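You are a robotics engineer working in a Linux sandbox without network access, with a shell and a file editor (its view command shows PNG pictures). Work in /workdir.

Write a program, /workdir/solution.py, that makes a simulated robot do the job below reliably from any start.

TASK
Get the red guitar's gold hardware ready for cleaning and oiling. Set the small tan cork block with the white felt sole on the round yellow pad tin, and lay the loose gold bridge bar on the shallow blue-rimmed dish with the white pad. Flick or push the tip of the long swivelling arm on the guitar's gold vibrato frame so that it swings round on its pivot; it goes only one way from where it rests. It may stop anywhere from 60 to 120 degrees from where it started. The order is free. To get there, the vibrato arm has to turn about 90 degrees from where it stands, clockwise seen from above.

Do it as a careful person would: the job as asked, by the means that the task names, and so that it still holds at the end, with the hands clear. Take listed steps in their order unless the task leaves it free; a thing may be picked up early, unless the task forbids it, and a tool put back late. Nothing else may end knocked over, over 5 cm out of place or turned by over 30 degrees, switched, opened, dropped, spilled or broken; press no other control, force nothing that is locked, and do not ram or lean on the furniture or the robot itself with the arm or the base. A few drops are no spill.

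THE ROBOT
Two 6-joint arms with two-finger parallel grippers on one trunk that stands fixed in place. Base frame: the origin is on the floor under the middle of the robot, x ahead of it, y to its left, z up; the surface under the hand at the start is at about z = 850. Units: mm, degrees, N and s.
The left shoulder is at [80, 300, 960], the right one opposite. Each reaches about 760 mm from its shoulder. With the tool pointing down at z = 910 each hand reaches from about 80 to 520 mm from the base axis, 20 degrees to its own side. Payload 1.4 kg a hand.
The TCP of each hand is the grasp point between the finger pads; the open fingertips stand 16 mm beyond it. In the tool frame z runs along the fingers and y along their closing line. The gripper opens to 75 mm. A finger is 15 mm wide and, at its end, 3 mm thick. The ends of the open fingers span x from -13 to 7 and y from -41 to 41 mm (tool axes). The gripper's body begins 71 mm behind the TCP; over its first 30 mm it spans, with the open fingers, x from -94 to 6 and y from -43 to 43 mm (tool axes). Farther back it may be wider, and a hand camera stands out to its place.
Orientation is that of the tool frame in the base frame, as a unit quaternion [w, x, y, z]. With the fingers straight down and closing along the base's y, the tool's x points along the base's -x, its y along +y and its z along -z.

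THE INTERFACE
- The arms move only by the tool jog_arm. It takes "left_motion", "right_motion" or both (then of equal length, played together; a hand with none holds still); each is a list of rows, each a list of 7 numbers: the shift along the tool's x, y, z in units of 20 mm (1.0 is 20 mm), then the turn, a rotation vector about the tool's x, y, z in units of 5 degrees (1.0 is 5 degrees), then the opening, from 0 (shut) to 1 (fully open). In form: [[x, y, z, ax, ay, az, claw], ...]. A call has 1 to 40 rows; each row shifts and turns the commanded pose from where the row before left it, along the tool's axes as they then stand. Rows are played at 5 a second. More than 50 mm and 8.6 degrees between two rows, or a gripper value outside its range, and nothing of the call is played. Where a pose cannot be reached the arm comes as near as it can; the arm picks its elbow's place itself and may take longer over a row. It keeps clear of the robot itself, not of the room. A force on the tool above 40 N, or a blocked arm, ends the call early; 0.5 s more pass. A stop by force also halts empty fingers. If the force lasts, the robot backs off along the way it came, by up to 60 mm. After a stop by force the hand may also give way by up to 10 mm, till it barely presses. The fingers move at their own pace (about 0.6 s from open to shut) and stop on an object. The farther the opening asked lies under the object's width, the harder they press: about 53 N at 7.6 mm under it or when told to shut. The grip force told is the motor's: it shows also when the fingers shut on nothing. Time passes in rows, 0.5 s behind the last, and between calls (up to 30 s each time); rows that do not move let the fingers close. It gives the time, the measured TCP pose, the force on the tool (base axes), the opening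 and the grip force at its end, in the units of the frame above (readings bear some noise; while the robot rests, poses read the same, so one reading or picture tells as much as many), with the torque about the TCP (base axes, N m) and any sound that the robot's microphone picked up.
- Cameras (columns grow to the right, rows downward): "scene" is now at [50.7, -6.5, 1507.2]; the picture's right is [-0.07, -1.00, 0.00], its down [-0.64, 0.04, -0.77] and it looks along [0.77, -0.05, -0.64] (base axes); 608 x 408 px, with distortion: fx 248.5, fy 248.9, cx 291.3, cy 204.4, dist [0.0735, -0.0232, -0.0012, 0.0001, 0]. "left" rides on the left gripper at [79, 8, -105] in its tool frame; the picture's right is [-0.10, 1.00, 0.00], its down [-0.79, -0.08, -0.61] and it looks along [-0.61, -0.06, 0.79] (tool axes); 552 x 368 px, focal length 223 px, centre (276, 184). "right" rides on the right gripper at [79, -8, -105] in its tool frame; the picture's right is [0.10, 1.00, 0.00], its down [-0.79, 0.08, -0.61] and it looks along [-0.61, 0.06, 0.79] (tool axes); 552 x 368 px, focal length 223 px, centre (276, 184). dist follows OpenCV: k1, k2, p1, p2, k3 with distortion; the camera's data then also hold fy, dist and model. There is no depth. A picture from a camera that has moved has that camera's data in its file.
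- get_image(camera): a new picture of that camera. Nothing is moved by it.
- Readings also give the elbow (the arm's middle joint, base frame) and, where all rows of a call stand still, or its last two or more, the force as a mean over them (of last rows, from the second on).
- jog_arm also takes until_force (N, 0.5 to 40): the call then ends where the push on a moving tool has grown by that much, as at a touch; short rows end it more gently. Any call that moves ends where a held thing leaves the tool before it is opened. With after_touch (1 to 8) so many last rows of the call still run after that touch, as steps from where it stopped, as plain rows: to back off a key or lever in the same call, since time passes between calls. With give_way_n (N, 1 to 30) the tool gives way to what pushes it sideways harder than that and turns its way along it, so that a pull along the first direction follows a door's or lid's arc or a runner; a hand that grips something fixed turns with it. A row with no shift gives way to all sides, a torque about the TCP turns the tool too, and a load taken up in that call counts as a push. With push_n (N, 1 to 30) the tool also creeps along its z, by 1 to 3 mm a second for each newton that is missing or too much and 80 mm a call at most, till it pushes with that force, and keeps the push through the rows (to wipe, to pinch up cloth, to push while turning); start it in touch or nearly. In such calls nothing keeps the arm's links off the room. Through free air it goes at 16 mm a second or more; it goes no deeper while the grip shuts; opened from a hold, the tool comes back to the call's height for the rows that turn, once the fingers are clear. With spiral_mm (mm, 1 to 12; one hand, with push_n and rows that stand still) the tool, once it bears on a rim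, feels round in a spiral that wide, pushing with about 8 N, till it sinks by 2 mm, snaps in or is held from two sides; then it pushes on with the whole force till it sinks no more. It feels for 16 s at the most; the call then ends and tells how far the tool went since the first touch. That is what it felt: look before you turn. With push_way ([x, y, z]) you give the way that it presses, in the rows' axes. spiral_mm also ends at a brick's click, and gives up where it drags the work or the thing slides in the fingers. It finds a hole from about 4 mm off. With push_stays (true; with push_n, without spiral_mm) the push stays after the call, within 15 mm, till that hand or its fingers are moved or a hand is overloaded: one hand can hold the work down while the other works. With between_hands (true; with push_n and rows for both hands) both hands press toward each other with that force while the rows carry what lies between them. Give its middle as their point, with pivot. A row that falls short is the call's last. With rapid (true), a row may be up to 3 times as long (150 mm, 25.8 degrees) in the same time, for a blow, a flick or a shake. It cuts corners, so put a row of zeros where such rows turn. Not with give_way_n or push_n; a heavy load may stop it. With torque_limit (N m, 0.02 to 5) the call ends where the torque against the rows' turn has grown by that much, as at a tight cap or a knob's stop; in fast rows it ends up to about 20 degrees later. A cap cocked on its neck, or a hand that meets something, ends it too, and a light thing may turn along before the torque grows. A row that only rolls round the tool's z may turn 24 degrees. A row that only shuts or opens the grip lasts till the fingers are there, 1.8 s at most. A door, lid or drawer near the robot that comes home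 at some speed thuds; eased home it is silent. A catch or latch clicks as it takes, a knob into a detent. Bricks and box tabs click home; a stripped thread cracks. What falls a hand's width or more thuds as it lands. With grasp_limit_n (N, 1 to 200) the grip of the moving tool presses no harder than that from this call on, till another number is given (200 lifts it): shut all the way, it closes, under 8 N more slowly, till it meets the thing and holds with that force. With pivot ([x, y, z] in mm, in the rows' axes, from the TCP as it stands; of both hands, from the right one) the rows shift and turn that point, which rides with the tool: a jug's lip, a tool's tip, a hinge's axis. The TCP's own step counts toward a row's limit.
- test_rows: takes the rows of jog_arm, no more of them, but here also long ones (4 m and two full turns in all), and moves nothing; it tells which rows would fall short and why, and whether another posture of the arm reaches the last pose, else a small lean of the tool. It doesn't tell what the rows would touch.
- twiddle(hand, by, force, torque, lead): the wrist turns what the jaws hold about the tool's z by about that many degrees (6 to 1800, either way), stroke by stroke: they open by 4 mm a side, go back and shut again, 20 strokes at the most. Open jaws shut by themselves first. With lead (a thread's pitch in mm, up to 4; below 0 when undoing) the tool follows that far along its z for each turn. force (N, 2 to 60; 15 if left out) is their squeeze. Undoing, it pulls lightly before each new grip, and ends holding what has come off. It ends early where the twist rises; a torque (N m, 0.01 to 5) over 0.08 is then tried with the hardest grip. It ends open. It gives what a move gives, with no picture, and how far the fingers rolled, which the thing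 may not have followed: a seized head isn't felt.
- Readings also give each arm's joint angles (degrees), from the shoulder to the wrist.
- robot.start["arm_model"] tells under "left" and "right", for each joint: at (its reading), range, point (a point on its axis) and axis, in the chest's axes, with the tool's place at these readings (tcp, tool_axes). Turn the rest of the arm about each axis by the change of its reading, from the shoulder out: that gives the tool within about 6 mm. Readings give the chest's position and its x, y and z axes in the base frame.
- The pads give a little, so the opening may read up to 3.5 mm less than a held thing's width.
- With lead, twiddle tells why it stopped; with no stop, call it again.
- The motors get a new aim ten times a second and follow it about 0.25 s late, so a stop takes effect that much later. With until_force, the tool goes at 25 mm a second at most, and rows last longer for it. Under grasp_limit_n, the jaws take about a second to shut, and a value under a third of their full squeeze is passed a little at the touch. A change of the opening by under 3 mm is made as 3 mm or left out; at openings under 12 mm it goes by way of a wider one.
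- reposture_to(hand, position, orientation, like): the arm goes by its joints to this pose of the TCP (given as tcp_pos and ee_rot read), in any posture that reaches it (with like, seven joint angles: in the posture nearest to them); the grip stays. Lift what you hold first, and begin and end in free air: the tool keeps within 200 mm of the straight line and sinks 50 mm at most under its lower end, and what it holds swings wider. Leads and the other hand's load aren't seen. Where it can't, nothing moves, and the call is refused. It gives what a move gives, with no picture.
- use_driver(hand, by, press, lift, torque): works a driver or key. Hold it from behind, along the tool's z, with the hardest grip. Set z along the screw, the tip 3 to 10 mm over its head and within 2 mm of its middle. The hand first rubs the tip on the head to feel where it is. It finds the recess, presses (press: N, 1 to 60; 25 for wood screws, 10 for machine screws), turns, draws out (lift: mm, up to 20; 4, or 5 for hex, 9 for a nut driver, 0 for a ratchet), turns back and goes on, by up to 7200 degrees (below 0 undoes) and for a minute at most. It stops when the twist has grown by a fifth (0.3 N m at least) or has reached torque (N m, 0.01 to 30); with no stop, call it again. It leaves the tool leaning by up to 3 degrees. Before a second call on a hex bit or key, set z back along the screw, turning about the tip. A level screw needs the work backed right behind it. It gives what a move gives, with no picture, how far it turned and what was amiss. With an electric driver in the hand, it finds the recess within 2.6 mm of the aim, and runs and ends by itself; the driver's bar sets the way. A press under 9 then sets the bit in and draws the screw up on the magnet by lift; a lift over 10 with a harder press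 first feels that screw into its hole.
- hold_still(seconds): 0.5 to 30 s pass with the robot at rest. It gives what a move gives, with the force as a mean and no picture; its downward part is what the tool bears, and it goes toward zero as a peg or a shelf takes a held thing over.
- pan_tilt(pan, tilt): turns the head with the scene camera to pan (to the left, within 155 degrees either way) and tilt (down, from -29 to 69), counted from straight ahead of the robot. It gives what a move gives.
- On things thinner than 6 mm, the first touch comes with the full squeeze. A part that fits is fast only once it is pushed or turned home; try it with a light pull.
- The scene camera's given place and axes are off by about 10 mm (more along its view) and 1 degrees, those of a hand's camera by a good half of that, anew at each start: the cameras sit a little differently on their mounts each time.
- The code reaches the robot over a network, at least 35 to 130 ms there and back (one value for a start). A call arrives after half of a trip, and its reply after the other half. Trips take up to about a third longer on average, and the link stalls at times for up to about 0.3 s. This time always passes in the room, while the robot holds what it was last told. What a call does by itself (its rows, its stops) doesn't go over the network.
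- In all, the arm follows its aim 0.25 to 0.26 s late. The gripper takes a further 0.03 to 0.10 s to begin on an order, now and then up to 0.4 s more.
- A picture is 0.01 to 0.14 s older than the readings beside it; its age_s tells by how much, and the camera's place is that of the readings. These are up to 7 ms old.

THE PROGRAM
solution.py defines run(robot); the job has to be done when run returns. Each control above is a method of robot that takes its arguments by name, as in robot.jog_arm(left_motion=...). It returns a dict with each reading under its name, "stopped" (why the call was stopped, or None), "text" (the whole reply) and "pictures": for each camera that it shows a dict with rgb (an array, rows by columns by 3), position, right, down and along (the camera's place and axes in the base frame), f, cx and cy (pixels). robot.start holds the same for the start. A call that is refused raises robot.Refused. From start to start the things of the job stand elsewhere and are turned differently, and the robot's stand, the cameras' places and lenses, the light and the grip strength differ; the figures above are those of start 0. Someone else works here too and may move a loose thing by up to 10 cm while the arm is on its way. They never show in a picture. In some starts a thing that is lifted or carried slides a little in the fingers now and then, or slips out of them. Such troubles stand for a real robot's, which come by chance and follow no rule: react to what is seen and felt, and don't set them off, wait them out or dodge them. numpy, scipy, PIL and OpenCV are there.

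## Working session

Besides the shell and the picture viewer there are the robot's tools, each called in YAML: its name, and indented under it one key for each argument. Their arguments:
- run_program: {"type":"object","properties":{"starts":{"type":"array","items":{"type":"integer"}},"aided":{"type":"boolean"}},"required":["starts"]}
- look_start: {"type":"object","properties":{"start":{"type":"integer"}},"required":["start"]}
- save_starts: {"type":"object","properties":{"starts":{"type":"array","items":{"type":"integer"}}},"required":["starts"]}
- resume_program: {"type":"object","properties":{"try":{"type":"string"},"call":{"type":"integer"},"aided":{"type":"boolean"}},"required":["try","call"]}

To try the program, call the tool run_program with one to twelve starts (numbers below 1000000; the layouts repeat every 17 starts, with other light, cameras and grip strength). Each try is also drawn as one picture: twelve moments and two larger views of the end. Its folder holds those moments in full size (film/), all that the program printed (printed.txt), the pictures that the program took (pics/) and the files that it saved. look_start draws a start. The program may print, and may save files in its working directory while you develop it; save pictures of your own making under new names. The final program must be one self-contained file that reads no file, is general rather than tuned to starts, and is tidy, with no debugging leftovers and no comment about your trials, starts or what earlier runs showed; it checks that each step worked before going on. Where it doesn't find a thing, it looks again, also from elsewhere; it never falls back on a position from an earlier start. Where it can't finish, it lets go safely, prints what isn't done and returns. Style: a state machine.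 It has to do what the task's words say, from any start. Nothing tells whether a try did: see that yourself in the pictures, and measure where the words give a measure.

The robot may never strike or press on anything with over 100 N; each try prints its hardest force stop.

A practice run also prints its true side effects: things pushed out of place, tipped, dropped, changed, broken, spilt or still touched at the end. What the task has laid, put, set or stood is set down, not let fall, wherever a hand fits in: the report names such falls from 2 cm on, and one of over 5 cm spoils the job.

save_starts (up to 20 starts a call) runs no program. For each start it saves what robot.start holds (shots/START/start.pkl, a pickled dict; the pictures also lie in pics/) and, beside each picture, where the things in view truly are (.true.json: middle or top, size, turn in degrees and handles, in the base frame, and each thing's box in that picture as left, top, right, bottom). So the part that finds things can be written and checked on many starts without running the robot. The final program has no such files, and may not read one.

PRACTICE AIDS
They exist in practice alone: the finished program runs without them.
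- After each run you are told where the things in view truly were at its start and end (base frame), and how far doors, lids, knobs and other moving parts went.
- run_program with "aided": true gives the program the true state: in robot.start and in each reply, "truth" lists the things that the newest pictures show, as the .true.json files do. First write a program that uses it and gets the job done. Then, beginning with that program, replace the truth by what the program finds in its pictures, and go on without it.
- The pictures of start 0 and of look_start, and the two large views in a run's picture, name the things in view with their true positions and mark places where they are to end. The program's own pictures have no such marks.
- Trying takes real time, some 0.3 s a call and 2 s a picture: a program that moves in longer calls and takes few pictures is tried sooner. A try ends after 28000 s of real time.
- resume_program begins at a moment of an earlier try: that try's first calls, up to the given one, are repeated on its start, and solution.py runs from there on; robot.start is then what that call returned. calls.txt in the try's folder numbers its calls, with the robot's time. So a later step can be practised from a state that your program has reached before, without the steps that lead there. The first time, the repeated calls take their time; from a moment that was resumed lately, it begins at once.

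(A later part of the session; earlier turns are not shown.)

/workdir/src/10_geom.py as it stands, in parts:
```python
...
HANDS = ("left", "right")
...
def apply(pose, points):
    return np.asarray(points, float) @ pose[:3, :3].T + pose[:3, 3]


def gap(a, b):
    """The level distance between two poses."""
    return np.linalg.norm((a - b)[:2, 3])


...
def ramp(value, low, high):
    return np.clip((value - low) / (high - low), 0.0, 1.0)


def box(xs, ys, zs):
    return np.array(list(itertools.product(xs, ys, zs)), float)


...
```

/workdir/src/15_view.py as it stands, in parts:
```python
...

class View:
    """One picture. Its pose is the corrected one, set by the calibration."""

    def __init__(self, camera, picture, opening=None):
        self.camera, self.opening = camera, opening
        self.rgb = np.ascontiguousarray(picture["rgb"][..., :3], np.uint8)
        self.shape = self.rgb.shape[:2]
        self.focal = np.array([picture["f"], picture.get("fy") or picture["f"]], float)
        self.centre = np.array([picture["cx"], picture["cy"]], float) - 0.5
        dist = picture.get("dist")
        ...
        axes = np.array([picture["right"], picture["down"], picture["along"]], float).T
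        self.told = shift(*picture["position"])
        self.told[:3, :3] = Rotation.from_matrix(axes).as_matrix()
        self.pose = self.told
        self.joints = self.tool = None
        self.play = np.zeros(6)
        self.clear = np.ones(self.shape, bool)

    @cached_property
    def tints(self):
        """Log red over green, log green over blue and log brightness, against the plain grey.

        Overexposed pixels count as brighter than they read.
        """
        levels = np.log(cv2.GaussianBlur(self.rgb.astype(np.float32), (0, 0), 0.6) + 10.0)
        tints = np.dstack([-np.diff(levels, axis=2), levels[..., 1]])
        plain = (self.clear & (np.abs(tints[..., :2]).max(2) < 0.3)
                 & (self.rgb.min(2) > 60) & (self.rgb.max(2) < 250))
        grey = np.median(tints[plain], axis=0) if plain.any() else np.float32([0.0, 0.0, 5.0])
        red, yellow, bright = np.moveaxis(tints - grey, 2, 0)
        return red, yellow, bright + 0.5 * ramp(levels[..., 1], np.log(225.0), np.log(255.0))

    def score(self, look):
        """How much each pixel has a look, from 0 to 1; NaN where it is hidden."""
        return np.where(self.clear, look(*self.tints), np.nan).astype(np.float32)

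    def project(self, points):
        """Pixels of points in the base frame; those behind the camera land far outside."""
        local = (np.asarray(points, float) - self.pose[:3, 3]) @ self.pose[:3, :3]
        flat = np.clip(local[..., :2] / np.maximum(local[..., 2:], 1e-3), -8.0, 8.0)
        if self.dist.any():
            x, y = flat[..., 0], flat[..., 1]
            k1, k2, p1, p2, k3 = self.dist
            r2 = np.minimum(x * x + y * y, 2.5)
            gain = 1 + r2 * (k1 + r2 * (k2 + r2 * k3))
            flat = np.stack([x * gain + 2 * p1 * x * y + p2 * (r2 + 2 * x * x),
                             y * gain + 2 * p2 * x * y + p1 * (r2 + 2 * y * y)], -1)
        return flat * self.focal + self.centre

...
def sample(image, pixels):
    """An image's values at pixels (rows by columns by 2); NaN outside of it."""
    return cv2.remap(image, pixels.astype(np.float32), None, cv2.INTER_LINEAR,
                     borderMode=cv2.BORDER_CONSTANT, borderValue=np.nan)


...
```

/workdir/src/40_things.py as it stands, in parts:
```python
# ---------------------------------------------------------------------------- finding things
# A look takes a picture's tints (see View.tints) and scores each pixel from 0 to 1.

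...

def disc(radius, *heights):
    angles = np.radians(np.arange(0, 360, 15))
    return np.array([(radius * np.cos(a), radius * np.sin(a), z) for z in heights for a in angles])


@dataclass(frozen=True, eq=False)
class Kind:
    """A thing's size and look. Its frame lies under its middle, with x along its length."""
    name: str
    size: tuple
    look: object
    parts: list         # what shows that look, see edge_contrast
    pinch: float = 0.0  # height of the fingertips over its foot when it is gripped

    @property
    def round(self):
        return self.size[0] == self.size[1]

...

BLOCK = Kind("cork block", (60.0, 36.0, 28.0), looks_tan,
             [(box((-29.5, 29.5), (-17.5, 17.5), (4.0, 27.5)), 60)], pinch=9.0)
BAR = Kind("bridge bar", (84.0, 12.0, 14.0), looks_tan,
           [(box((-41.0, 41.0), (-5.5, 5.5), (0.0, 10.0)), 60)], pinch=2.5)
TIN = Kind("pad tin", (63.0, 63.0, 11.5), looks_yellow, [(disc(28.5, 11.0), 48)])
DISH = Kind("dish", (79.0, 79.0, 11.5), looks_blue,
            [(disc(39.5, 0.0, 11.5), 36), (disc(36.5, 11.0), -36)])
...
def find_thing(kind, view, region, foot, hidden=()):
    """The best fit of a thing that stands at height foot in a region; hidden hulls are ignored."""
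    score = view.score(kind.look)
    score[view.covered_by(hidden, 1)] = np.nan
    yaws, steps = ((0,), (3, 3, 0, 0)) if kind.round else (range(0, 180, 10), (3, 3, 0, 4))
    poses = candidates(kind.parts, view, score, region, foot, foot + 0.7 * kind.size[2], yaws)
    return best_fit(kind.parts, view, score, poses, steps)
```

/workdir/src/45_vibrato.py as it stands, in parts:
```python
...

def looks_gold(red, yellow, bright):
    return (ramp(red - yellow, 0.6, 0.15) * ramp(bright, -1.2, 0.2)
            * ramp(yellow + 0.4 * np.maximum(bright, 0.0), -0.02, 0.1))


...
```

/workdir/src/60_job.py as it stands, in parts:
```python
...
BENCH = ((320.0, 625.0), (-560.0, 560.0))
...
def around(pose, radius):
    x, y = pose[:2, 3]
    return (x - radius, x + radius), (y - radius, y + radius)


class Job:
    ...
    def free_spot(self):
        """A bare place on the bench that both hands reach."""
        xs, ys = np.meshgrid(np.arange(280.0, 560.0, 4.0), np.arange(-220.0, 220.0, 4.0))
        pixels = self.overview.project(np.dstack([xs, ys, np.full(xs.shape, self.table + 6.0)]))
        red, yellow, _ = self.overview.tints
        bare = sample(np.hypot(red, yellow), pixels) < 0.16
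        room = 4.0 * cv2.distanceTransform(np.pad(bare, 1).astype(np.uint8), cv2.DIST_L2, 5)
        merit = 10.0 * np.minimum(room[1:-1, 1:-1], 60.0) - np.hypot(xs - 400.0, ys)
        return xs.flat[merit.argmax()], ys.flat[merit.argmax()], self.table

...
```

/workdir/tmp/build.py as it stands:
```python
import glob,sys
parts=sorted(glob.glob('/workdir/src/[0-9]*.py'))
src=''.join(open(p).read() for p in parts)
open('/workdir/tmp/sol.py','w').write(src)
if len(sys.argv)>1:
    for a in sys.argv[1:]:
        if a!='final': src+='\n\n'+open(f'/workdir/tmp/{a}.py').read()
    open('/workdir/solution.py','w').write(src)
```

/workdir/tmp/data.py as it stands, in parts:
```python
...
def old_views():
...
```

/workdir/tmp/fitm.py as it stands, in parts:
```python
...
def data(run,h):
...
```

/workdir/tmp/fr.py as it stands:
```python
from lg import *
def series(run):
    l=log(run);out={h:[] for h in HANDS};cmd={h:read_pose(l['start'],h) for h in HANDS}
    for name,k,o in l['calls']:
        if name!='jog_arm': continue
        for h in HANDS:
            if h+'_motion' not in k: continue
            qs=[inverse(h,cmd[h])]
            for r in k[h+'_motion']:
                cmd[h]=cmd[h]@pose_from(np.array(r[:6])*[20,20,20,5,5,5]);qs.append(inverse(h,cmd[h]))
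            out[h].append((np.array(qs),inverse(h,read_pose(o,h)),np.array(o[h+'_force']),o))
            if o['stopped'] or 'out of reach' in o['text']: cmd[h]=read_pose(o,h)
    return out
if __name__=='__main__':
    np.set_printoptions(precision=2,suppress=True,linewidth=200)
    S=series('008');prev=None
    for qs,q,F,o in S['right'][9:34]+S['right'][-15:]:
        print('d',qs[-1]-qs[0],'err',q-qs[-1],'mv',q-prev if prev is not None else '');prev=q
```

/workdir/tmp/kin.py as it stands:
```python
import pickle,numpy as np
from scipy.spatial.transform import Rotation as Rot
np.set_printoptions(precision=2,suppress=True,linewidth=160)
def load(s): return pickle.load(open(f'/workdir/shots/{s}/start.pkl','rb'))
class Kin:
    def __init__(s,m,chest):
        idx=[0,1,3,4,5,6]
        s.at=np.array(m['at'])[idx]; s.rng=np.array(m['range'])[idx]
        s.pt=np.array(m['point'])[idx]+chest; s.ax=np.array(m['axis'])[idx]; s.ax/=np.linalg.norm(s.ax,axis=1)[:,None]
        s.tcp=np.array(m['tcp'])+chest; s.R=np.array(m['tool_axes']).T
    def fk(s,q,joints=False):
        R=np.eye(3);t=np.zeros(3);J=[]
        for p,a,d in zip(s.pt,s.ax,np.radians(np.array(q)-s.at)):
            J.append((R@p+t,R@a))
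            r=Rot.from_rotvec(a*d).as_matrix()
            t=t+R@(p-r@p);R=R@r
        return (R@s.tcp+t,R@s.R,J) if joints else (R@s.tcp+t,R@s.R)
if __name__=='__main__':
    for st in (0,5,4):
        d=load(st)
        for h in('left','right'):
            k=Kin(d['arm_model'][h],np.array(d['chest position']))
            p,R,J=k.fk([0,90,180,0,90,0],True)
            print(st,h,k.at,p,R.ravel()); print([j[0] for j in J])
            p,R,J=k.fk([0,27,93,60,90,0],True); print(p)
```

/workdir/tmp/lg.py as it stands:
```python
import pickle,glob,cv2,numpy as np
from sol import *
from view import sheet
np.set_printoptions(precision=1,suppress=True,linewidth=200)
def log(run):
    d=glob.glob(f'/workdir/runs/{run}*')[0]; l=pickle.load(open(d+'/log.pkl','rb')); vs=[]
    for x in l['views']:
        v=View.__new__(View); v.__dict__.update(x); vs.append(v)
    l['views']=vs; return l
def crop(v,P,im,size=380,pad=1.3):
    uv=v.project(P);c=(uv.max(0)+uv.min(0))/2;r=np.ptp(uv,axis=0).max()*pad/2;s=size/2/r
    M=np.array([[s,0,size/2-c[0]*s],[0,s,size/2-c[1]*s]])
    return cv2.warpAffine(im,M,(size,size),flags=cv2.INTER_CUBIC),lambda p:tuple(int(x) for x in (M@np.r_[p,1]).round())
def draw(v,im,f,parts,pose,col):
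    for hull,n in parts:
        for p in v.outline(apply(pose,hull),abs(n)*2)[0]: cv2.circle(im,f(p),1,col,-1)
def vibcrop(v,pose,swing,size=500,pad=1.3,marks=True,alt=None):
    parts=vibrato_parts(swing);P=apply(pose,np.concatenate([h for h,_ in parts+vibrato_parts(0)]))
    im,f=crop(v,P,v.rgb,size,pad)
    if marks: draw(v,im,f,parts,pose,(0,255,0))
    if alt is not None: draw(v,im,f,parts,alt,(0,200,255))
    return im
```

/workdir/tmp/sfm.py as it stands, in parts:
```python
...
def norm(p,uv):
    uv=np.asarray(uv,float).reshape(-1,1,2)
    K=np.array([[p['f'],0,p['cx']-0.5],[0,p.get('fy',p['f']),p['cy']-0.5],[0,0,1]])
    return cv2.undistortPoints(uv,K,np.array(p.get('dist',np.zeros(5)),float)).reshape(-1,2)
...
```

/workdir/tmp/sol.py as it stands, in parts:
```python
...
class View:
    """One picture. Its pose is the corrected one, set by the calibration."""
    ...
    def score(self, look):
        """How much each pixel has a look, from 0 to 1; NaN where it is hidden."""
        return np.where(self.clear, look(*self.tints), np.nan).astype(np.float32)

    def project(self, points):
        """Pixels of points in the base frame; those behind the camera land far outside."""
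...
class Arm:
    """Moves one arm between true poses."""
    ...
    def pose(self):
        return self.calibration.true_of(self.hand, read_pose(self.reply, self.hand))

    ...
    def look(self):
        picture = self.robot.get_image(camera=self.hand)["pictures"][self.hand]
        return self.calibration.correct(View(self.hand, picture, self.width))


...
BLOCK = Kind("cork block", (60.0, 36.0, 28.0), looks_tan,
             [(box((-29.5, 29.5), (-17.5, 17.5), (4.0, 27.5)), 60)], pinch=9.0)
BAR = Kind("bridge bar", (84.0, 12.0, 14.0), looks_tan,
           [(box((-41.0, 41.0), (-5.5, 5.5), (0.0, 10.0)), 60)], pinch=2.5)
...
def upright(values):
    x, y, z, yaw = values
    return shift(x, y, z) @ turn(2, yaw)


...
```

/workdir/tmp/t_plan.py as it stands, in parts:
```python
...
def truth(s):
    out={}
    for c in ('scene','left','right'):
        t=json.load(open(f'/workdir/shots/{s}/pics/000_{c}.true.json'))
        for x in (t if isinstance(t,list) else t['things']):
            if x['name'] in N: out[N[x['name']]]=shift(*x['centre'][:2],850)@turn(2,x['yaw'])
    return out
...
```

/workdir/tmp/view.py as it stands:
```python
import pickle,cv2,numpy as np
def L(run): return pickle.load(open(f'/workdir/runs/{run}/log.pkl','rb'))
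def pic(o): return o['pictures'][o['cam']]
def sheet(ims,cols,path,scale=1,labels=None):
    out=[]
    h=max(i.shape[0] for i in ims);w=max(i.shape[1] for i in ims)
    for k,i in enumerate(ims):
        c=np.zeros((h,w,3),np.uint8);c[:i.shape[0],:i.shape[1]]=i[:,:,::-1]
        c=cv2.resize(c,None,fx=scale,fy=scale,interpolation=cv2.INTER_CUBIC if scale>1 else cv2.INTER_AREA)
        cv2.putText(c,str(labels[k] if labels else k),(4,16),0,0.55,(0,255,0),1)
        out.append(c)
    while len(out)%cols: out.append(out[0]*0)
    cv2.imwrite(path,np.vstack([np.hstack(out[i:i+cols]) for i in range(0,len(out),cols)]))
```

```bash
cd /workdir/tmp && python3 - <<'E'
from fr import *
np.set_printoptions(precision=2,suppress=True,linewidth=200)
S=series('008')
for h in HANDS:
    for j in range(6):
        up=[];dn=[]
        for qs,q,F,o in S[h]:
            c=qs[:,j];  
            # last monotonic run
            d=np.diff(c)
            if abs(d[-1])<0.02: continue
            s=np.sign(d[-1]);run=0
            for x in d[::-1]:
                if np.sign(x)!=s: break
                run+=abs(x)
            if run>2.5: (up if s>0 else dn).append((q[j]-c[-1],abs(d[-1]),qs[-1,2]))
        up,dn=np.array(up),np.array(dn)
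        print(h,j,'pos n%d %.2f±%.2f'%(len(up),up[:,0].mean(),up[:,0].std()),'neg n%d %.2f±%.2f'%(len(dn),dn[:,0].mean(),dn[:,0].std()))
        if j in(1,2) and h=='right': print('   ',up[np.argsort(up[:,1])][:,:2].T,dn[np.argsort(dn[:,1])][:,:2].T,sep='\n')
E
```

```text
left 0 pos n9 -0.18±0.19 neg n7 0.04±0.11
left 1 pos n10 -0.33±0.30 neg n12 0.75±0.42
left 2 pos n12 -0.77±0.59 neg n11 0.17±0.58
left 3 pos n12 -0.28±0.25 neg n13 0.62±0.39
left 4 pos n6 -0.18±0.15 neg n4 0.33±0.27
left 5 pos n7 -0.37±0.16 neg n7 0.23±0.24
right 0 pos n11 -0.17±0.14 neg n9 0.32±0.15
right 1 pos n15 -0.65±0.33 neg n18 0.72±0.32
   
[[-0.75 -0.16 -0.88 -0.41 -0.59 -0.26 -1.42 -1.01 -0.34 -0.63 -0.75 -0.19 -0.83 -0.62 -0.91]
 [ 0.49  0.61  0.7   0.78  1.    1.53  2.18  2.68  2.73  3.2   3.34  3.4   3.47  5.68  5.9 ]]
[[0.7  0.21 1.24 0.64 0.57 1.33 0.91 1.   0.88 0.35 1.14 0.39 0.66 0.71 0.24 0.5  0.56 0.92]
 [0.28 0.92 1.04 1.26 1.35 1.69 2.02 2.4  2.75 2.88 2.97 3.02 3.23 3.95 5.18 5.2  6.02 6.36]]
right 2 pos n21 -0.53±0.53 neg n15 0.32±0.58
   
[[ 0.23 -0.03  0.19 -0.5  -0.39  0.01 -2.04 -0.58 -0.14 -1.28 -1.19 -0.6  -0.68 -0.17 -0.25 -0.33 -1.07 -0.47 -0.27 -0.61 -0.99]
 [ 0.38  0.64  0.96  1.1   1.67  1.91  2.64  2.78  2.84  2.85  2.86  2.9   2.9   3.03  3.22  3.27  3.33  3.35  3.57  6.04  6.6 ]]
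[[ 0.16  0.03  0.44  0.52 -0.13  0.02  0.56  1.78 -0.48  0.89 -0.13 -0.66  0.52  0.72  0.54]
 [ 0.56  0.94  1.09  1.36  1.36  1.74  2.29  2.48  2.62  2.86  2.88  3.67  4.1   5.06  6.11]]
right 3 pos n12 -0.27±0.26 neg n19 0.60±0.38
right 4 pos n4 -0.44±0.16 neg n6 0.07±0.12
right 5 pos n9 -0.39±0.12 neg n9 0.54±0.20
```

```bash
cd /workdir/tmp && python3 - <<'E'
from lg import *
l=log('008');V=l['views']
ims=[];sc=[]
for i,p in ((15,(494,-92,850,25)),(16,(494,-92,850,25)),(20,(444,-135,850,22)),(22,(480,-272,861.5,0)),(23,(480,-272,861.5,0)),(23,(620,-485,850,90)),(24,(620,-485,850,90))):
    v=V[i];P=apply(upright(p),box((-45,45),(-45,45),(0,28)))
    im,f=crop(v,P,v.rgb,190,1.0);ims.append(im)
    s,f=crop(v,P,np.dstack([(np.nan_to_num(v.score(looks_tan),nan=.3)*255).astype(np.uint8)]*3),190,1.0);draw(v,s,f,BLOCK.parts,upright(p),(0,255,0));sc.append(s)
i2=[];s2=[]
for i,p in ((15,(462,-25,850,20)),(36,(462,-25,850,20)),(37,(462,-25,850,20)),(38,(474,187,877,45)),(39,(474,187,861.5,45)),(40,(474,187,861.5,45)),(21,(478,-272,877,0))):
    v=V[i];P=apply(upright(p),box((-45,45),(-45,45),(0,28)))
    im,f=crop(v,P,v.rgb,190,1.0);i2.append(im)
    s,f=crop(v,P,np.dstack([(np.nan_to_num(v.score(looks_tan),nan=.3)*255).astype(np.uint8)]*3),190,1.0);draw(v,s,f,BAR.parts,upright(p),(0,255,0));s2.append(s)
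sheet(ims+sc+i2+s2,7,'a.png')
E
```

```text
(no output)
```

View /workdir/tmp/a.png

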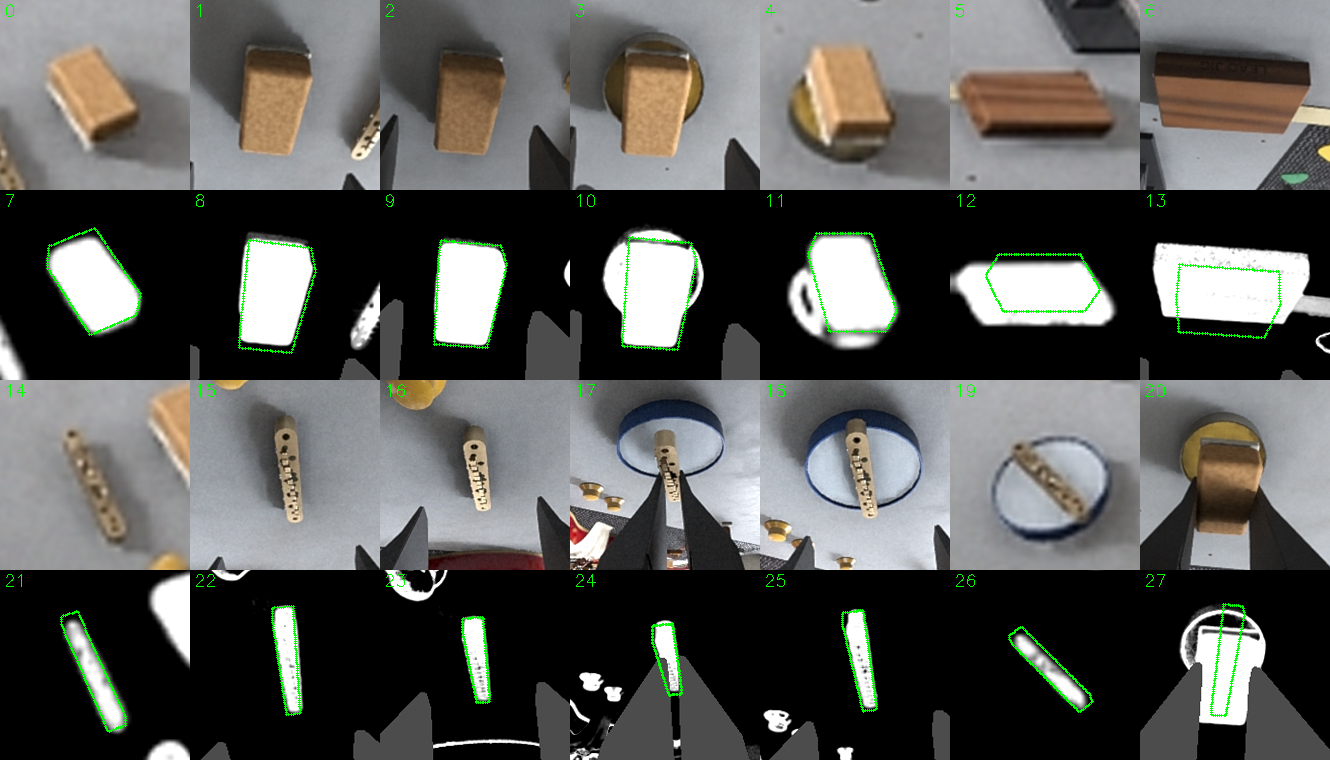

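```bash
cd /workdir/tmp && cat t_plan.py | head -30; ls ../shots/0 ../shots/0/pics; python3 - <<'E'
from lg import *
import json
from kin import load
np.set_printoptions(precision=2,suppress=True,linewidth=200)
for s in range(17):
    st=load(s);v=View('scene',st['pictures']['scene'])
    tj=json.load(open(glob.glob(f'../shots/{s}/**/*scene*.true.json',recursive=True)[0]))
    if s==0: print(type(tj), (tj if isinstance(tj,list) else tj[list(tj)[-1]])[0])
    break
E
```

```text
from sol import *
import json,time
np.set_printoptions(precision=1,suppress=True,linewidth=170)
N={'felt polishing block':BLOCK,'oil pad tin':TIN,'gold guitar bridge':BAR,'alcohol pad dish':DISH}
def truth(s):
    out={}
    for c in ('scene','left','right'):
        t=json.load(open(f'/workdir/shots/{s}/pics/000_{c}.true.json'))
        for x in (t if isinstance(t,list) else t['things']):
            if x['name'] in N: out[N[x['name']]]=shift(*x['centre'][:2],850)@turn(2,x['yaw'])
    return out
if __name__=='__main__':
  for s in range(17):
    T=truth(s);line=f'{s:2d}'
    for k in PLACES:
        if k not in T or PLACES[k] not in T: line+=' ?';continue
        line+=f' | {T[k][:2,3]} {heading(T[k][:2,0]):4.0f}>{T[PLACES[k]][:2,3]}'
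        for h in HANDS:
            best=(np.inf,None)
            for c,g in grips(k):
                if c>best[0]: break
                a=strain(h,T[k]@g,shift(z=CARRY)@T[k]@g)
                if a==np.inf: continue
                P=T[PLACES[k]][:3,3];d=heading(P-arm_base(h))
                b=min(strain(h,shift(*P)@shift(z=CARRY)@turn(2,d+y)@g) for y in range(0,360,30))
                if c+a+b<best[0]: best=(c+a+b,g)
            line+=f' {h[0]} {best[0]:.1f}'+('' if best[1] is None else '(%.0f,%.0f)'%(np.degrees(np.arcsin(abs(best[1][0,2]))),np.degrees(np.arcsin(best[1][2,1]))))
    print(line)
../shots/0:
pics
start.pkl

../shots/0/pics:
000_left.json
000_left.png
000_left.true.json
000_right.json
000_right.png
000_right.true.json
000_scene.json
000_scene.png
000_scene.true.json
<class 'dict'> {'name': 'felt polishing block', 'centre': [494.0, -92.0, 864.0], 'size': [60.0, 36.0, 28.0], 'yaw': 25.0, 'tilt': 0, 'foot_top_z': [850.0, 878.0], 'box': [295, 258, 316, 283]}
```

```bash
cd /workdir/tmp && cat > t_tint.py <<'E'
from lg import *
import json
from kin import load
np.set_printoptions(precision=2,suppress=True,linewidth=200)
def things(s,c):
    t=json.load(open(f'/workdir/shots/{s}/pics/000_{c}.true.json'));return t if isinstance(t,list) else t['things']
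if __name__=='__main__':
  for s in range(17):
    st=load(s);line=f'{s:2d}'
    for name in ('felt polishing block','soldering block','oil pad tin','gold guitar bridge'):
        vals=[]
        for c in ('scene',):
            v=View(c,st['pictures'][c]);r,y,b=v.tints
            for x in things(s,c):
                if x['name']==name:
                    l,t,rr,bb=x['box'];m=np.zeros(v.shape,bool);m[t:bb,l:rr]=1
                    m&=(y+.5*r>.2);m=cv2.erode(m.astype(np.uint8),np.ones((2,2)))>0
                    if m.sum()>5: vals.append((np.percentile((y-r)[m],[10,50,90]),np.median((y+.5*r)[m]),np.median(b[m])))
        line+=' | '+(' '.join('%s s%.2f b%+.1f'%v for v in vals) if vals else ' '*30)
    print(line)
E
python3 t_tint.py
```

```text
Traceback (most recent call last):
  File "/workdir/tmp/t_tint.py", line 16, in <module>
    l,t,rr,bb=x['box'];m=np.zeros(v.shape,bool);m[t:bb,l:rr]=1
              ~^^^^^^^
KeyError: 'box'
```

```bash
cd /workdir/tmp && sed -i "s/if x\['name'\]==name:/if x['name']==name and 'box' in x:/" t_tint.py && python3 t_tint.py
```

```text
 0 | [0.06 0.1  0.12] s0.45 b-0.1 |                                | [0.23 0.41 0.58] s0.63 b-0.1 | [0.07 0.1  0.12] s0.26 b-0.5
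 1 | [0.08 0.11 0.14] s0.45 b-0.0 | [-0.04 -0.    0.02] s0.50 b-0.4 | [0.31 0.52 0.56] s0.66 b+0.3 | [0.07 0.07 0.08] s0.22 b-0.1
 2 | [0.07 0.1  0.11] s0.38 b+0.1 |                                | [0.22 0.35 0.49] s0.51 b+0.1 | [0.08 0.09 0.11] s0.22 b-0.2
 3 | [0.09 0.12 0.14] s0.42 b+0.3 | [-0.04 -0.02  0.01] s0.49 b-0.3 | [0.34 0.52 0.55] s0.62 b+0.5 | [0.06 0.09 0.12] s0.26 b-0.1
 4 | [0.07 0.12 0.13] s0.45 b+0.0 | [-0.04 -0.03 -0.01] s0.43 b-0.3 | [0.25 0.49 0.53] s0.67 b+0.2 |                               
 5 | [0.06 0.1  0.13] s0.46 b-0.1 | [-0.05 -0.02  0.  ] s0.51 b-0.6 | [0.27 0.52 0.56] s0.79 b-0.0 | [0.09 0.11 0.12] s0.27 b-0.1
 6 | [0.07 0.1  0.12] s0.44 b+0.1 | [-0.11 -0.06 -0.03] s0.37 b-0.5 |                                | [0.09 0.11 0.16] s0.24 b-0.0
 7 | [0.07 0.1  0.12] s0.46 b+0.1 | [-0.06 -0.04 -0.01] s0.39 b-0.3 | [0.28 0.54 0.58] s0.79 b+0.3 | [0.07 0.09 0.11] s0.26 b-0.1
 8 | [0.07 0.11 0.12] s0.45 b+0.2 | [-0.04 -0.01  0.01] s0.52 b-0.4 | [0.28 0.54 0.57] s0.83 b+0.1 | [0.08 0.1  0.14] s0.27 b-0.3
 9 | [0.07 0.1  0.13] s0.41 b+0.3 | [-0.05 -0.02  0.01] s0.50 b-0.3 | [0.27 0.51 0.57] s0.78 b+0.2 |                               
10 | [0.08 0.11 0.14] s0.39 b+0.3 | [-0.05 -0.04 -0.04] s0.29 b-0.7 | [0.23 0.41 0.59] s0.63 b-0.0 | [0.06 0.08 0.08] s0.23 b-0.3
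11 | [0.09 0.12 0.13] s0.45 b+0.2 | [-0.05 -0.03  0.  ] s0.49 b-0.3 | [0.23 0.44 0.62] s0.68 b+0.1 | [0.08 0.09 0.11] s0.28 b-0.3
12 | [0.07 0.1  0.12] s0.39 b+0.2 | [-0.06 -0.02  0.  ] s0.47 b-0.3 | [0.33 0.51 0.54] s0.63 b+0.4 | [0.08 0.09 0.1 ] s0.24 b+0.0
13 | [0.06 0.09 0.11] s0.41 b+0.3 | [-0.11 -0.07 -0.04] s0.36 b-0.2 | [0.29 0.55 0.61] s0.76 b+0.4 | [0.05 0.08 0.1 ] s0.26 b-0.3
14 | [0.06 0.11 0.13] s0.46 b+0.1 | [-0.06 -0.04 -0.02] s0.46 b-0.4 | [0.3  0.55 0.61] s0.78 b+0.3 | [0.06 0.07 0.08] s0.24 b-0.2
15 | [0.07 0.11 0.13] s0.42 b+0.2 | [-0.05 -0.03 -0.01] s0.46 b-0.3 | [0.3  0.54 0.57] s0.77 b+0.3 | [0.07 0.09 0.1 ] s0.26 b-0.1
16 | [0.05 0.09 0.11] s0.42 b+0.0 | [-0.09 -0.06 -0.02] s0.44 b-0.5 | [0.2  0.34 0.46] s0.53 b-0.2 | [0.05 0.07 0.09] s0.23 b-0.3
```

```bash
cd /workdir/tmp && cat > t_look.py <<'E'
from lg import *
import data
def hue(r,y): return (y-r)/np.maximum(y+.5*r,.2)
def cork(r,y,b):
    h=hue(r,y);return ramp(y+.5*r,.08,.32)*ramp(h,-.02,.12)*ramp(h,.55,.4)
def brass(r,y,b):
    h=hue(r,y);return ramp(y+.5*r,.07,.24)*ramp(h,-.15,.05)*ramp(h,.85,.6)*ramp(y+.5*r,.7,.5)
l=log('008');V=l['views']
L=[(V[i],upright(p)) for i,p in ((15,(494,-92,850,25)),(20,(444,-135,850,22)),(22,(480,-272,861.5,0)),(23,(480,-272,861.5,0)),(23,(620,-485,850,90)),(24,(620,-485,850,90)),(21,(478,-272,877,0)))]
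ov=[v for v in data.old_views() if BLOCK in v.truth and v.camera!='scene' and 60<v.project(v.truth[BLOCK][:3,3])[0]<490 and 30<v.project(v.truth[BLOCK][:3,3])[1]<220]
L+=[(v,v.truth[BLOCK]) for v in ov[::max(1,len(ov)//7)][:7]]
out=[]
for part in (L[:7],L[7:]):
  rows=[[],[],[]]
  for v,p in part:
    P=apply(p,box((-45,45),(-45,45),(0,28)))
    rows[0].append(crop(v,P,v.rgb,170,1.0)[0])
    r,y,b=v.tints;h=cv2.applyColorMap((ramp(hue(r,y),-.3,.9)*255).astype(np.uint8),cv2.COLORMAP_JET)[...,::-1]*(y+.5*r>.15)[...,None]
    rows[1].append(crop(v,P,h.astype(np.uint8),170,1.0)[0])
    rows[2].append(crop(v,P,np.dstack([(np.nan_to_num(v.score(cork),nan=.3)*255).astype(np.uint8)]*3),170,1.0)[0])
  out+=sum(rows,[])
sheet(out,7,'a.png')
E
python3 t_look.py
```

```text
(no output)
```

View /workdir/tmp/a.png

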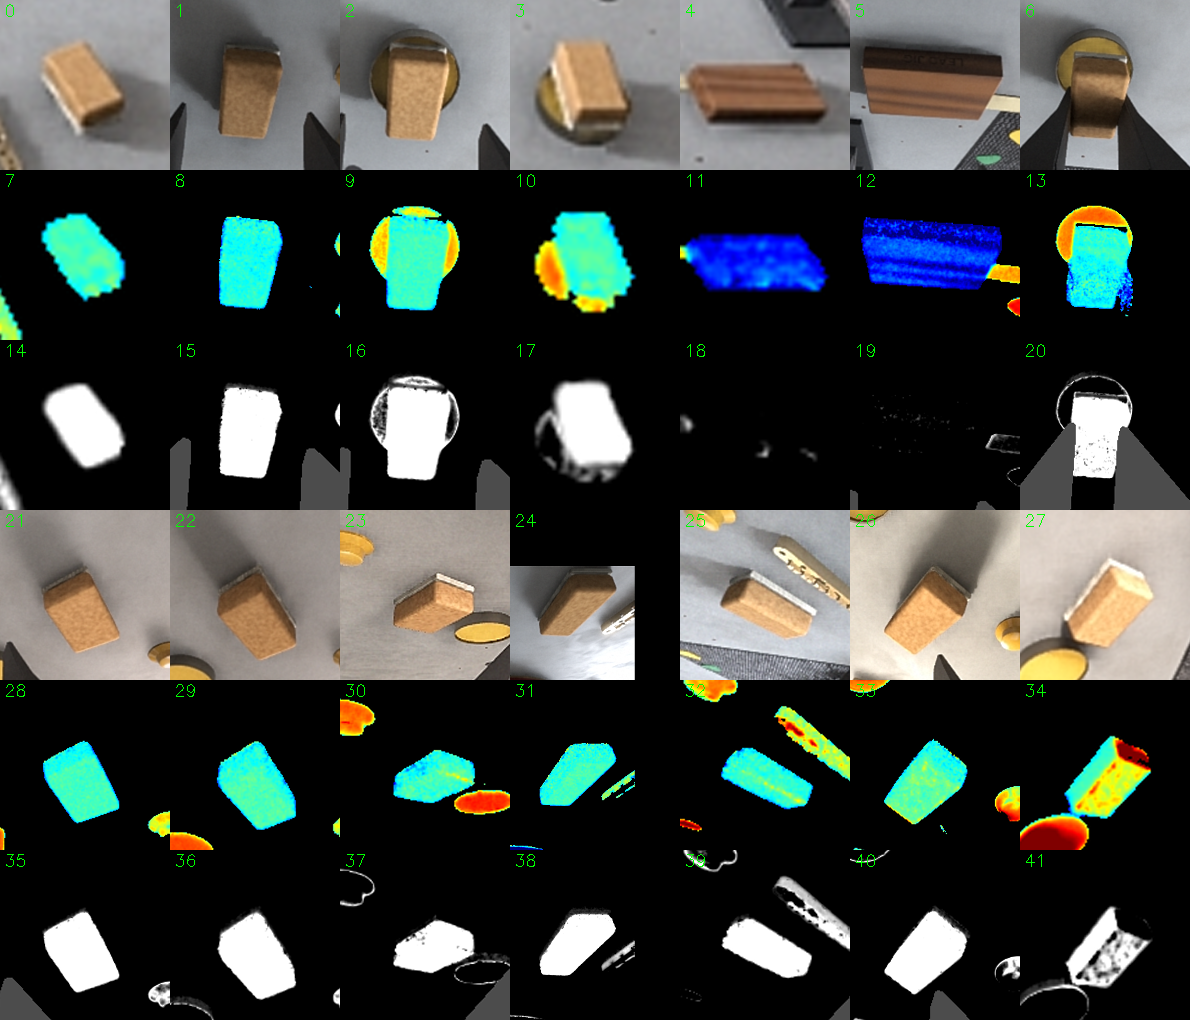

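```bash
cd /workdir
python3 - <<'E'
p='/workdir/src/15_view.py'; s=open(p).read()
a=s.index("    @cached_property\n    def tints"); b=s.index("    def project(")
s=s[:a]+'''    @cached_property
    def tints(self):
        levels = np.log(cv2.GaussianBlur(self.rgb.astype(np.float32), (0, 0), 0.6) + 10.0)
        tints = np.dstack([-np.diff(levels, axis=2), levels[..., 1]])
        plain = (self.clear & (np.abs(tints[..., :2]).max(2) < 0.3)
                 & (self.rgb.min(2) > 60) & (self.rgb.max(2) < 250))
        grey = np.median(tints[plain], axis=0) if plain.any() else np.float32([0.0, 0.0, 5.0])
        red, yellow, bright = np.moveaxis(tints - grey, 2, 0)
        red_glare, glare, _ = np.moveaxis(ramp(levels, np.log(225.0), np.log(255.0)), 2, 0)
        warmth = yellow + 0.5 * red
        hue = (yellow - red) / np.maximum(warmth, 0.2)
        return Tints(red, yellow, bright + 0.5 * glare, warmth,
                     hue - 0.5 * red_glare * np.clip(hue - 0.25, 0.0, 0.8))

    def score(self, look):
        """How much each pixel has a look, from 0 to 1; NaN where it is hidden."""
        return np.where(self.clear, look(self.tints), np.nan).astype(np.float32)

'''+s[b:]
s=s.replace('''class View:
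''','''@dataclass
class Tints:
    """A picture's colours against its plain grey, with some allowance for overexposure."""
    red: np.ndarray     # log of red over green
    yellow: np.ndarray  # log of green over blue
    bright: np.ndarray  # log of green
    warmth: np.ndarray  # saturation toward orange
    hue: np.ndarray     # of warm colours: 0 is red brown, 0.25 tan and 0.7 yellow


class View:
''')
open(p,'w').write(s)
p='/workdir/src/40_things.py'; s=open(p).read()
a=s.index("# A look takes"); b=s.index("def disc(")
s=s[:a]+'''# A look takes a picture's Tints and scores each pixel from 0 to 1.

def looks_cork(t):
    return ramp(t.warmth, 0.08, 0.3) * ramp(t.hue, -0.02, 0.12) * ramp(t.hue, 0.58, 0.42)


def looks_brass(t):
    return ramp(t.warmth, 0.07, 0.24) * ramp(t.hue, -0.05, 0.1) * ramp(t.yellow - t.red, 0.4, 0.28)


def looks_yellow(t):
    return ramp(t.yellow - t.red, 0.2, 0.42)


def looks_blue(t):
    return ramp(t.warmth, -0.05, -0.25)


def looks_red(t):
    return ramp(t.red - t.yellow, 0.3, 0.7)


'''+s[b:]
s=s.replace('(60.0, 36.0, 28.0), looks_tan','(60.0, 36.0, 28.0), looks_cork').replace('(84.0, 12.0, 14.0), looks_tan','(84.0, 12.0, 14.0), looks_brass')
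open(p,'w').write(s)
p='/workdir/src/45_vibrato.py'; s=open(p).read()
s=s.replace('''def looks_gold(red, yellow, bright):
    return (ramp(red - yellow, 0.6, 0.15) * ramp(bright, -1.2, 0.2)
            * ramp(yellow + 0.4 * np.maximum(bright, 0.0), -0.02, 0.1))''','''def looks_gold(t):
    return (ramp(t.red - t.yellow, 0.6, 0.15) * ramp(t.bright, -1.2, 0.2)
            * ramp(t.yellow + 0.4 * np.maximum(t.bright, 0.0), -0.02, 0.1))''')
open(p,'w').write(s)
p='/workdir/src/60_job.py'; s=open(p).read()
s=s.replace('''        red, yellow, _ = self.overview.tints
        bare = sample(np.hypot(red, yellow), pixels) < 0.16
''','''        tints = self.overview.tints
        bare = sample(np.hypot(tints.red, tints.yellow), pixels) < 0.16
''')
open(p,'w').write(s)
E
cd tmp && python3 build.py && cat > t_find.py <<'E'
from lg import *
from kin import load
from t_plan import truth
import time
# true vs best false contrast in the start head pictures
for s in range(17):
    st=load(s);v=View('scene',st['pictures']['scene']);T=truth(s);line=f'{s:2d}';found={}
    for k in (BLOCK,TIN,DISH,BAR):
        hid=[apply(found[o],o.hull) for o in {BAR:(BLOCK,TIN),TIN:(BLOCK,)}.get(k,()) if o in found]
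        if k not in T: line+=' | ?';continue
        t=find_thing(k,v,around(T[k],25),850,hid)
        if t.contrast>.2: found[k]=t.pose
        big=[apply(t.pose@np.diag([1.3,1.5,1.2,1]),k.hull)]
        f=find_thing(k,v,BENCH,850,hid+big)
        line+=' | %.2f/%.2f (%3.0f %4.0f)'%(t.contrast,f.contrast*(f.visible>.5),*f.pose[:2,3])
    print(line)
E
python3 t_find.py
```

```text
 0 | 0.91/0.30 (614  209) | 0.37/0.13 (615  210) | 0.31/0.01 (620 -497) | 0.85/0.47 (629  211)
 1 | 0.84/0.23 (510   13) | 0.84/0.07 (613  274) | 0.19/0.03 (318 -253) | 0.67/0.45 (616  273)
 2 | 0.79/0.23 (585  179) | 0.23/0.13 (602  174) | 0.31/0.03 (324 -538) | 0.72/0.36 (610  182)
 3 | 0.89/0.30 (539  147) | 0.67/0.15 (622  308) | 0.35/0.02 (320 -275) | 0.88/0.41 (640  308)
 4 | 0.91/0.22 (535 -166) | 0.86/0.03 (432  115) | 0.15/0.02 (330 -230) | 0.63/0.25 (440  153)
 5 | 0.92/0.33 (607  203) | 0.85/0.11 (605  203) | 0.26/0.01 (318 -347) | 0.85/0.44 (620  205)
 6 | 0.67/0.28 (577  201) | 0.00/0.12 (589  198) | 0.40/0.01 (389 -415) | 0.81/0.37 (605  203)
 7 | 0.87/0.30 (618  185) | 0.78/0.11 (619  184) | 0.31/0.00 (322 -323) | 0.91/0.40 (632  187)
 8 | 0.70/0.33 (380  149) | 0.90/0.25 (643 -178) | 0.22/0.02 (620 -468) | 0.81/0.42 (596 -219)
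 9 | 0.87/0.19 (355  148) | 0.85/0.06 (399  149) | 0.28/0.02 (516 -424) | 0.18/0.23 (412  145)
10 | 0.74/0.22 (447   27) | 0.39/0.13 (564  209) | 0.22/0.03 (621 -454) | 0.67/0.34 (579  213)
11 | 0.87/0.30 (508   18) | 0.59/0.15 (589  304) | 0.31/0.00 (483 -418) | 0.90/0.42 (618 -322)
12 | 0.81/0.21 (439  109) | 0.80/0.08 (392  -21) | 0.16/0.03 (436 -490) | 0.68/0.48 (604  263)
13 | 0.86/0.32 (458  -21) | 0.76/0.16 (613  193) | 0.35/0.02 (528  448) | 0.81/0.31 (627  196)
14 | 0.88/0.29 (529  163) | 0.87/0.07 (618  332) | 0.09/0.03 (311 -244) | 0.83/0.54 (627  299)
15 | 0.81/0.27 (468  -84) | 0.90/0.04 (411  136) | 0.10/0.01 (506 -439) | 0.70/0.24 (419  147)
16 | 0.82/0.27 (386  112) | 0.40/0.09 (585  307) | 0.20/0.08 (626 -473) | 0.85/0.45 (604  309)
```

```bash
cd /workdir/tmp && python3 - <<'E'
from lg import *
from kin import load
from t_plan import truth
ims=[];sc=[]
for s in (1,4,8,10,12,14,15,16):
    st=load(s);v=View('scene',st['pictures']['scene']);T=truth(s)
    t=find_thing(DISH,v,around(T[DISH],25),850)
    P=apply(t.pose,box((-55,55),(-55,55),(0,10)))
    ims.append(crop(v,P,v.rgb,160,1.0)[0])
    x,f=crop(v,P,np.dstack([(ramp(-v.tints.warmth,0,.3)*255).astype(np.uint8)]*3),160,1.0);draw(v,x,f,DISH.parts,t.pose,(0,255,0));sc.append(x)
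sheet(ims+sc,8,'a.png')
E
```

```text
(no output)
```

View /workdir/tmp/a.png

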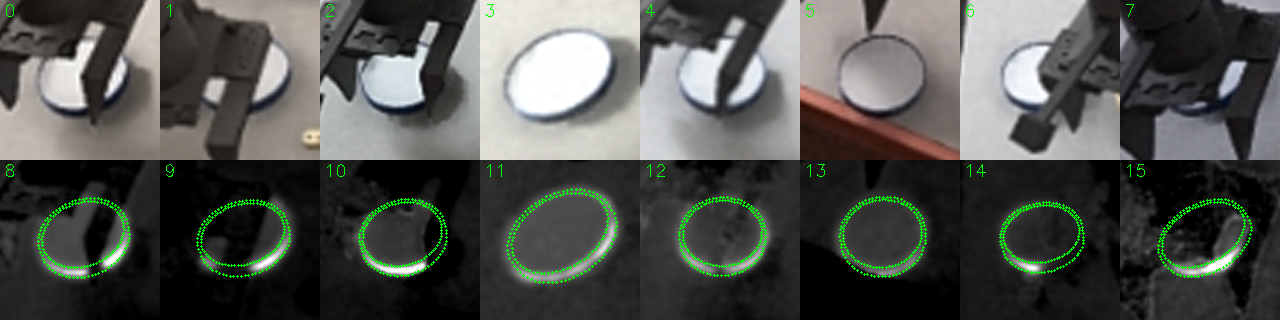

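```bash
cd /workdir && python3 - <<'E'
p='/workdir/src/40_things.py'; s=open(p).read()
s=s.replace('''    return ramp(t.warmth, 0.07, 0.24) * ramp(t.hue, -0.05, 0.1) * ramp(t.yellow - t.red, 0.4, 0.28)
''','''    yellow_nearby = cv2.dilate(cv2.blur(t.yellow - t.red, (3, 3)), np.ones((5, 5), np.uint8))
    return ramp(t.warmth, 0.07, 0.24) * ramp(t.hue, -0.05, 0.1) * ramp(yellow_nearby, 0.4, 0.26)
''').replace("ramp(t.warmth, -0.05, -0.25)","ramp(t.warmth, -0.03, -0.19)")
open(p,'w').write(s)
E
cd tmp && python3 build.py && python3 t_find.py && cat > t_find2.py <<'E'
from lg import *
import data
R={k:[] for k in (BLOCK,TIN,DISH,BAR)}
for v in data.old_views():
    if v.camera=='scene': continue
    for k,T in v.truth.items():
        if np.linalg.norm(v.pose[:3,3]-T[:3,3])>260: continue
        uv=v.project(apply(T,k.hull))
        if uv.min()<3 or uv[:,0].max()>548 or uv[:,1].max()>364: continue
        f=find_thing(k,v,around(T,25),852.5,[apply(v.truth[o],o.hull) for o in {BAR:(BLOCK,TIN),TIN:(BLOCK,)}.get(k,()) if o in v.truth])
        if f.visible>.7: R[k].append((f.contrast,gap(f.pose,T)))
for k,r in R.items():
    r=np.array(r);print(k.name,len(r),np.percentile(r[:,0],[0,10,50]).round(2).tolist(),np.percentile(r[:,1],[50,90,100]))
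E
python3 t_find2.py
```

```text
 0 | 0.91/0.30 (614  209) | 0.37/0.13 (615  210) | 0.32/0.02 (556 -336) | 0.85/0.25 (631  210)
 1 | 0.84/0.23 (510   13) | 0.84/0.07 (613  274) | 0.22/0.05 (319 -253) | 0.67/0.39 (622  285)
 2 | 0.79/0.23 (585  179) | 0.23/0.13 (602  174) | 0.36/0.05 (322 -536) | 0.72/0.24 (412  -61)
 3 | 0.89/0.30 (539  147) | 0.67/0.15 (622  308) | 0.35/0.04 (325 -271) | 0.88/0.14 (440   57)
 4 | 0.91/0.22 (535 -166) | 0.86/0.03 (432  115) | 0.18/0.04 (329 -230) | 0.63/0.25 (442  152)
 5 | 0.92/0.33 (607  203) | 0.85/0.11 (605  203) | 0.33/0.01 (314 -366) | 0.85/0.34 (620  203)
 6 | 0.67/0.28 (577  201) | 0.00/0.12 (589  198) | 0.41/0.03 (396 -416) | 0.81/0.26 (600  193)
 7 | 0.87/0.30 (618  185) | 0.78/0.11 (619  184) | 0.34/0.01 (509 -458) | 0.91/0.27 (635  188)
 8 | 0.70/0.33 (380  149) | 0.90/0.25 (643 -178) | 0.23/0.06 (621 -468) | 0.81/0.42 (594 -222)
 9 | 0.87/0.19 (355  148) | 0.85/0.06 (399  149) | 0.32/0.04 (517 -424) | 0.18/0.29 (629 -231)
10 | 0.74/0.22 (447   27) | 0.39/0.13 (564  209) | 0.26/0.02 (338  510) | 0.67/0.29 (604 -338)
11 | 0.87/0.30 (508   18) | 0.59/0.15 (589  304) | 0.36/0.01 (361 -406) | 0.90/0.42 (618 -322)
12 | 0.81/0.21 (439  109) | 0.80/0.08 (392  -21) | 0.21/0.05 (436 -489) | 0.68/0.48 (604  263)
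13 | 0.86/0.32 (458  -21) | 0.76/0.16 (613  193) | 0.36/0.04 (602  424) | 0.81/0.13 (537 -485)
14 | 0.88/0.29 (529  163) | 0.87/0.07 (618  332) | 0.14/0.05 (321 -227) | 0.83/0.49 (628  300)
15 | 0.81/0.27 (468  -84) | 0.90/0.04 (411  136) | 0.12/0.03 (506 -438) | 0.70/0.21 (418  148)
16 | 0.82/0.27 (386  112) | 0.40/0.09 (585  307) | 0.21/0.11 (626 -474) | 0.85/0.32 (604  308)
cork block 9 [0.46, 0.47, 0.65] [1.9 3.3 3.6]
pad tin 8 [0.39, 0.41, 0.45] [2.1 2.5 2.5]
dish 11 [0.21, 0.31, 0.37] [1.6 2.9 4.2]
bridge bar 9 [0.58, 0.71, 0.81] [1.4 1.7 1.8]
```

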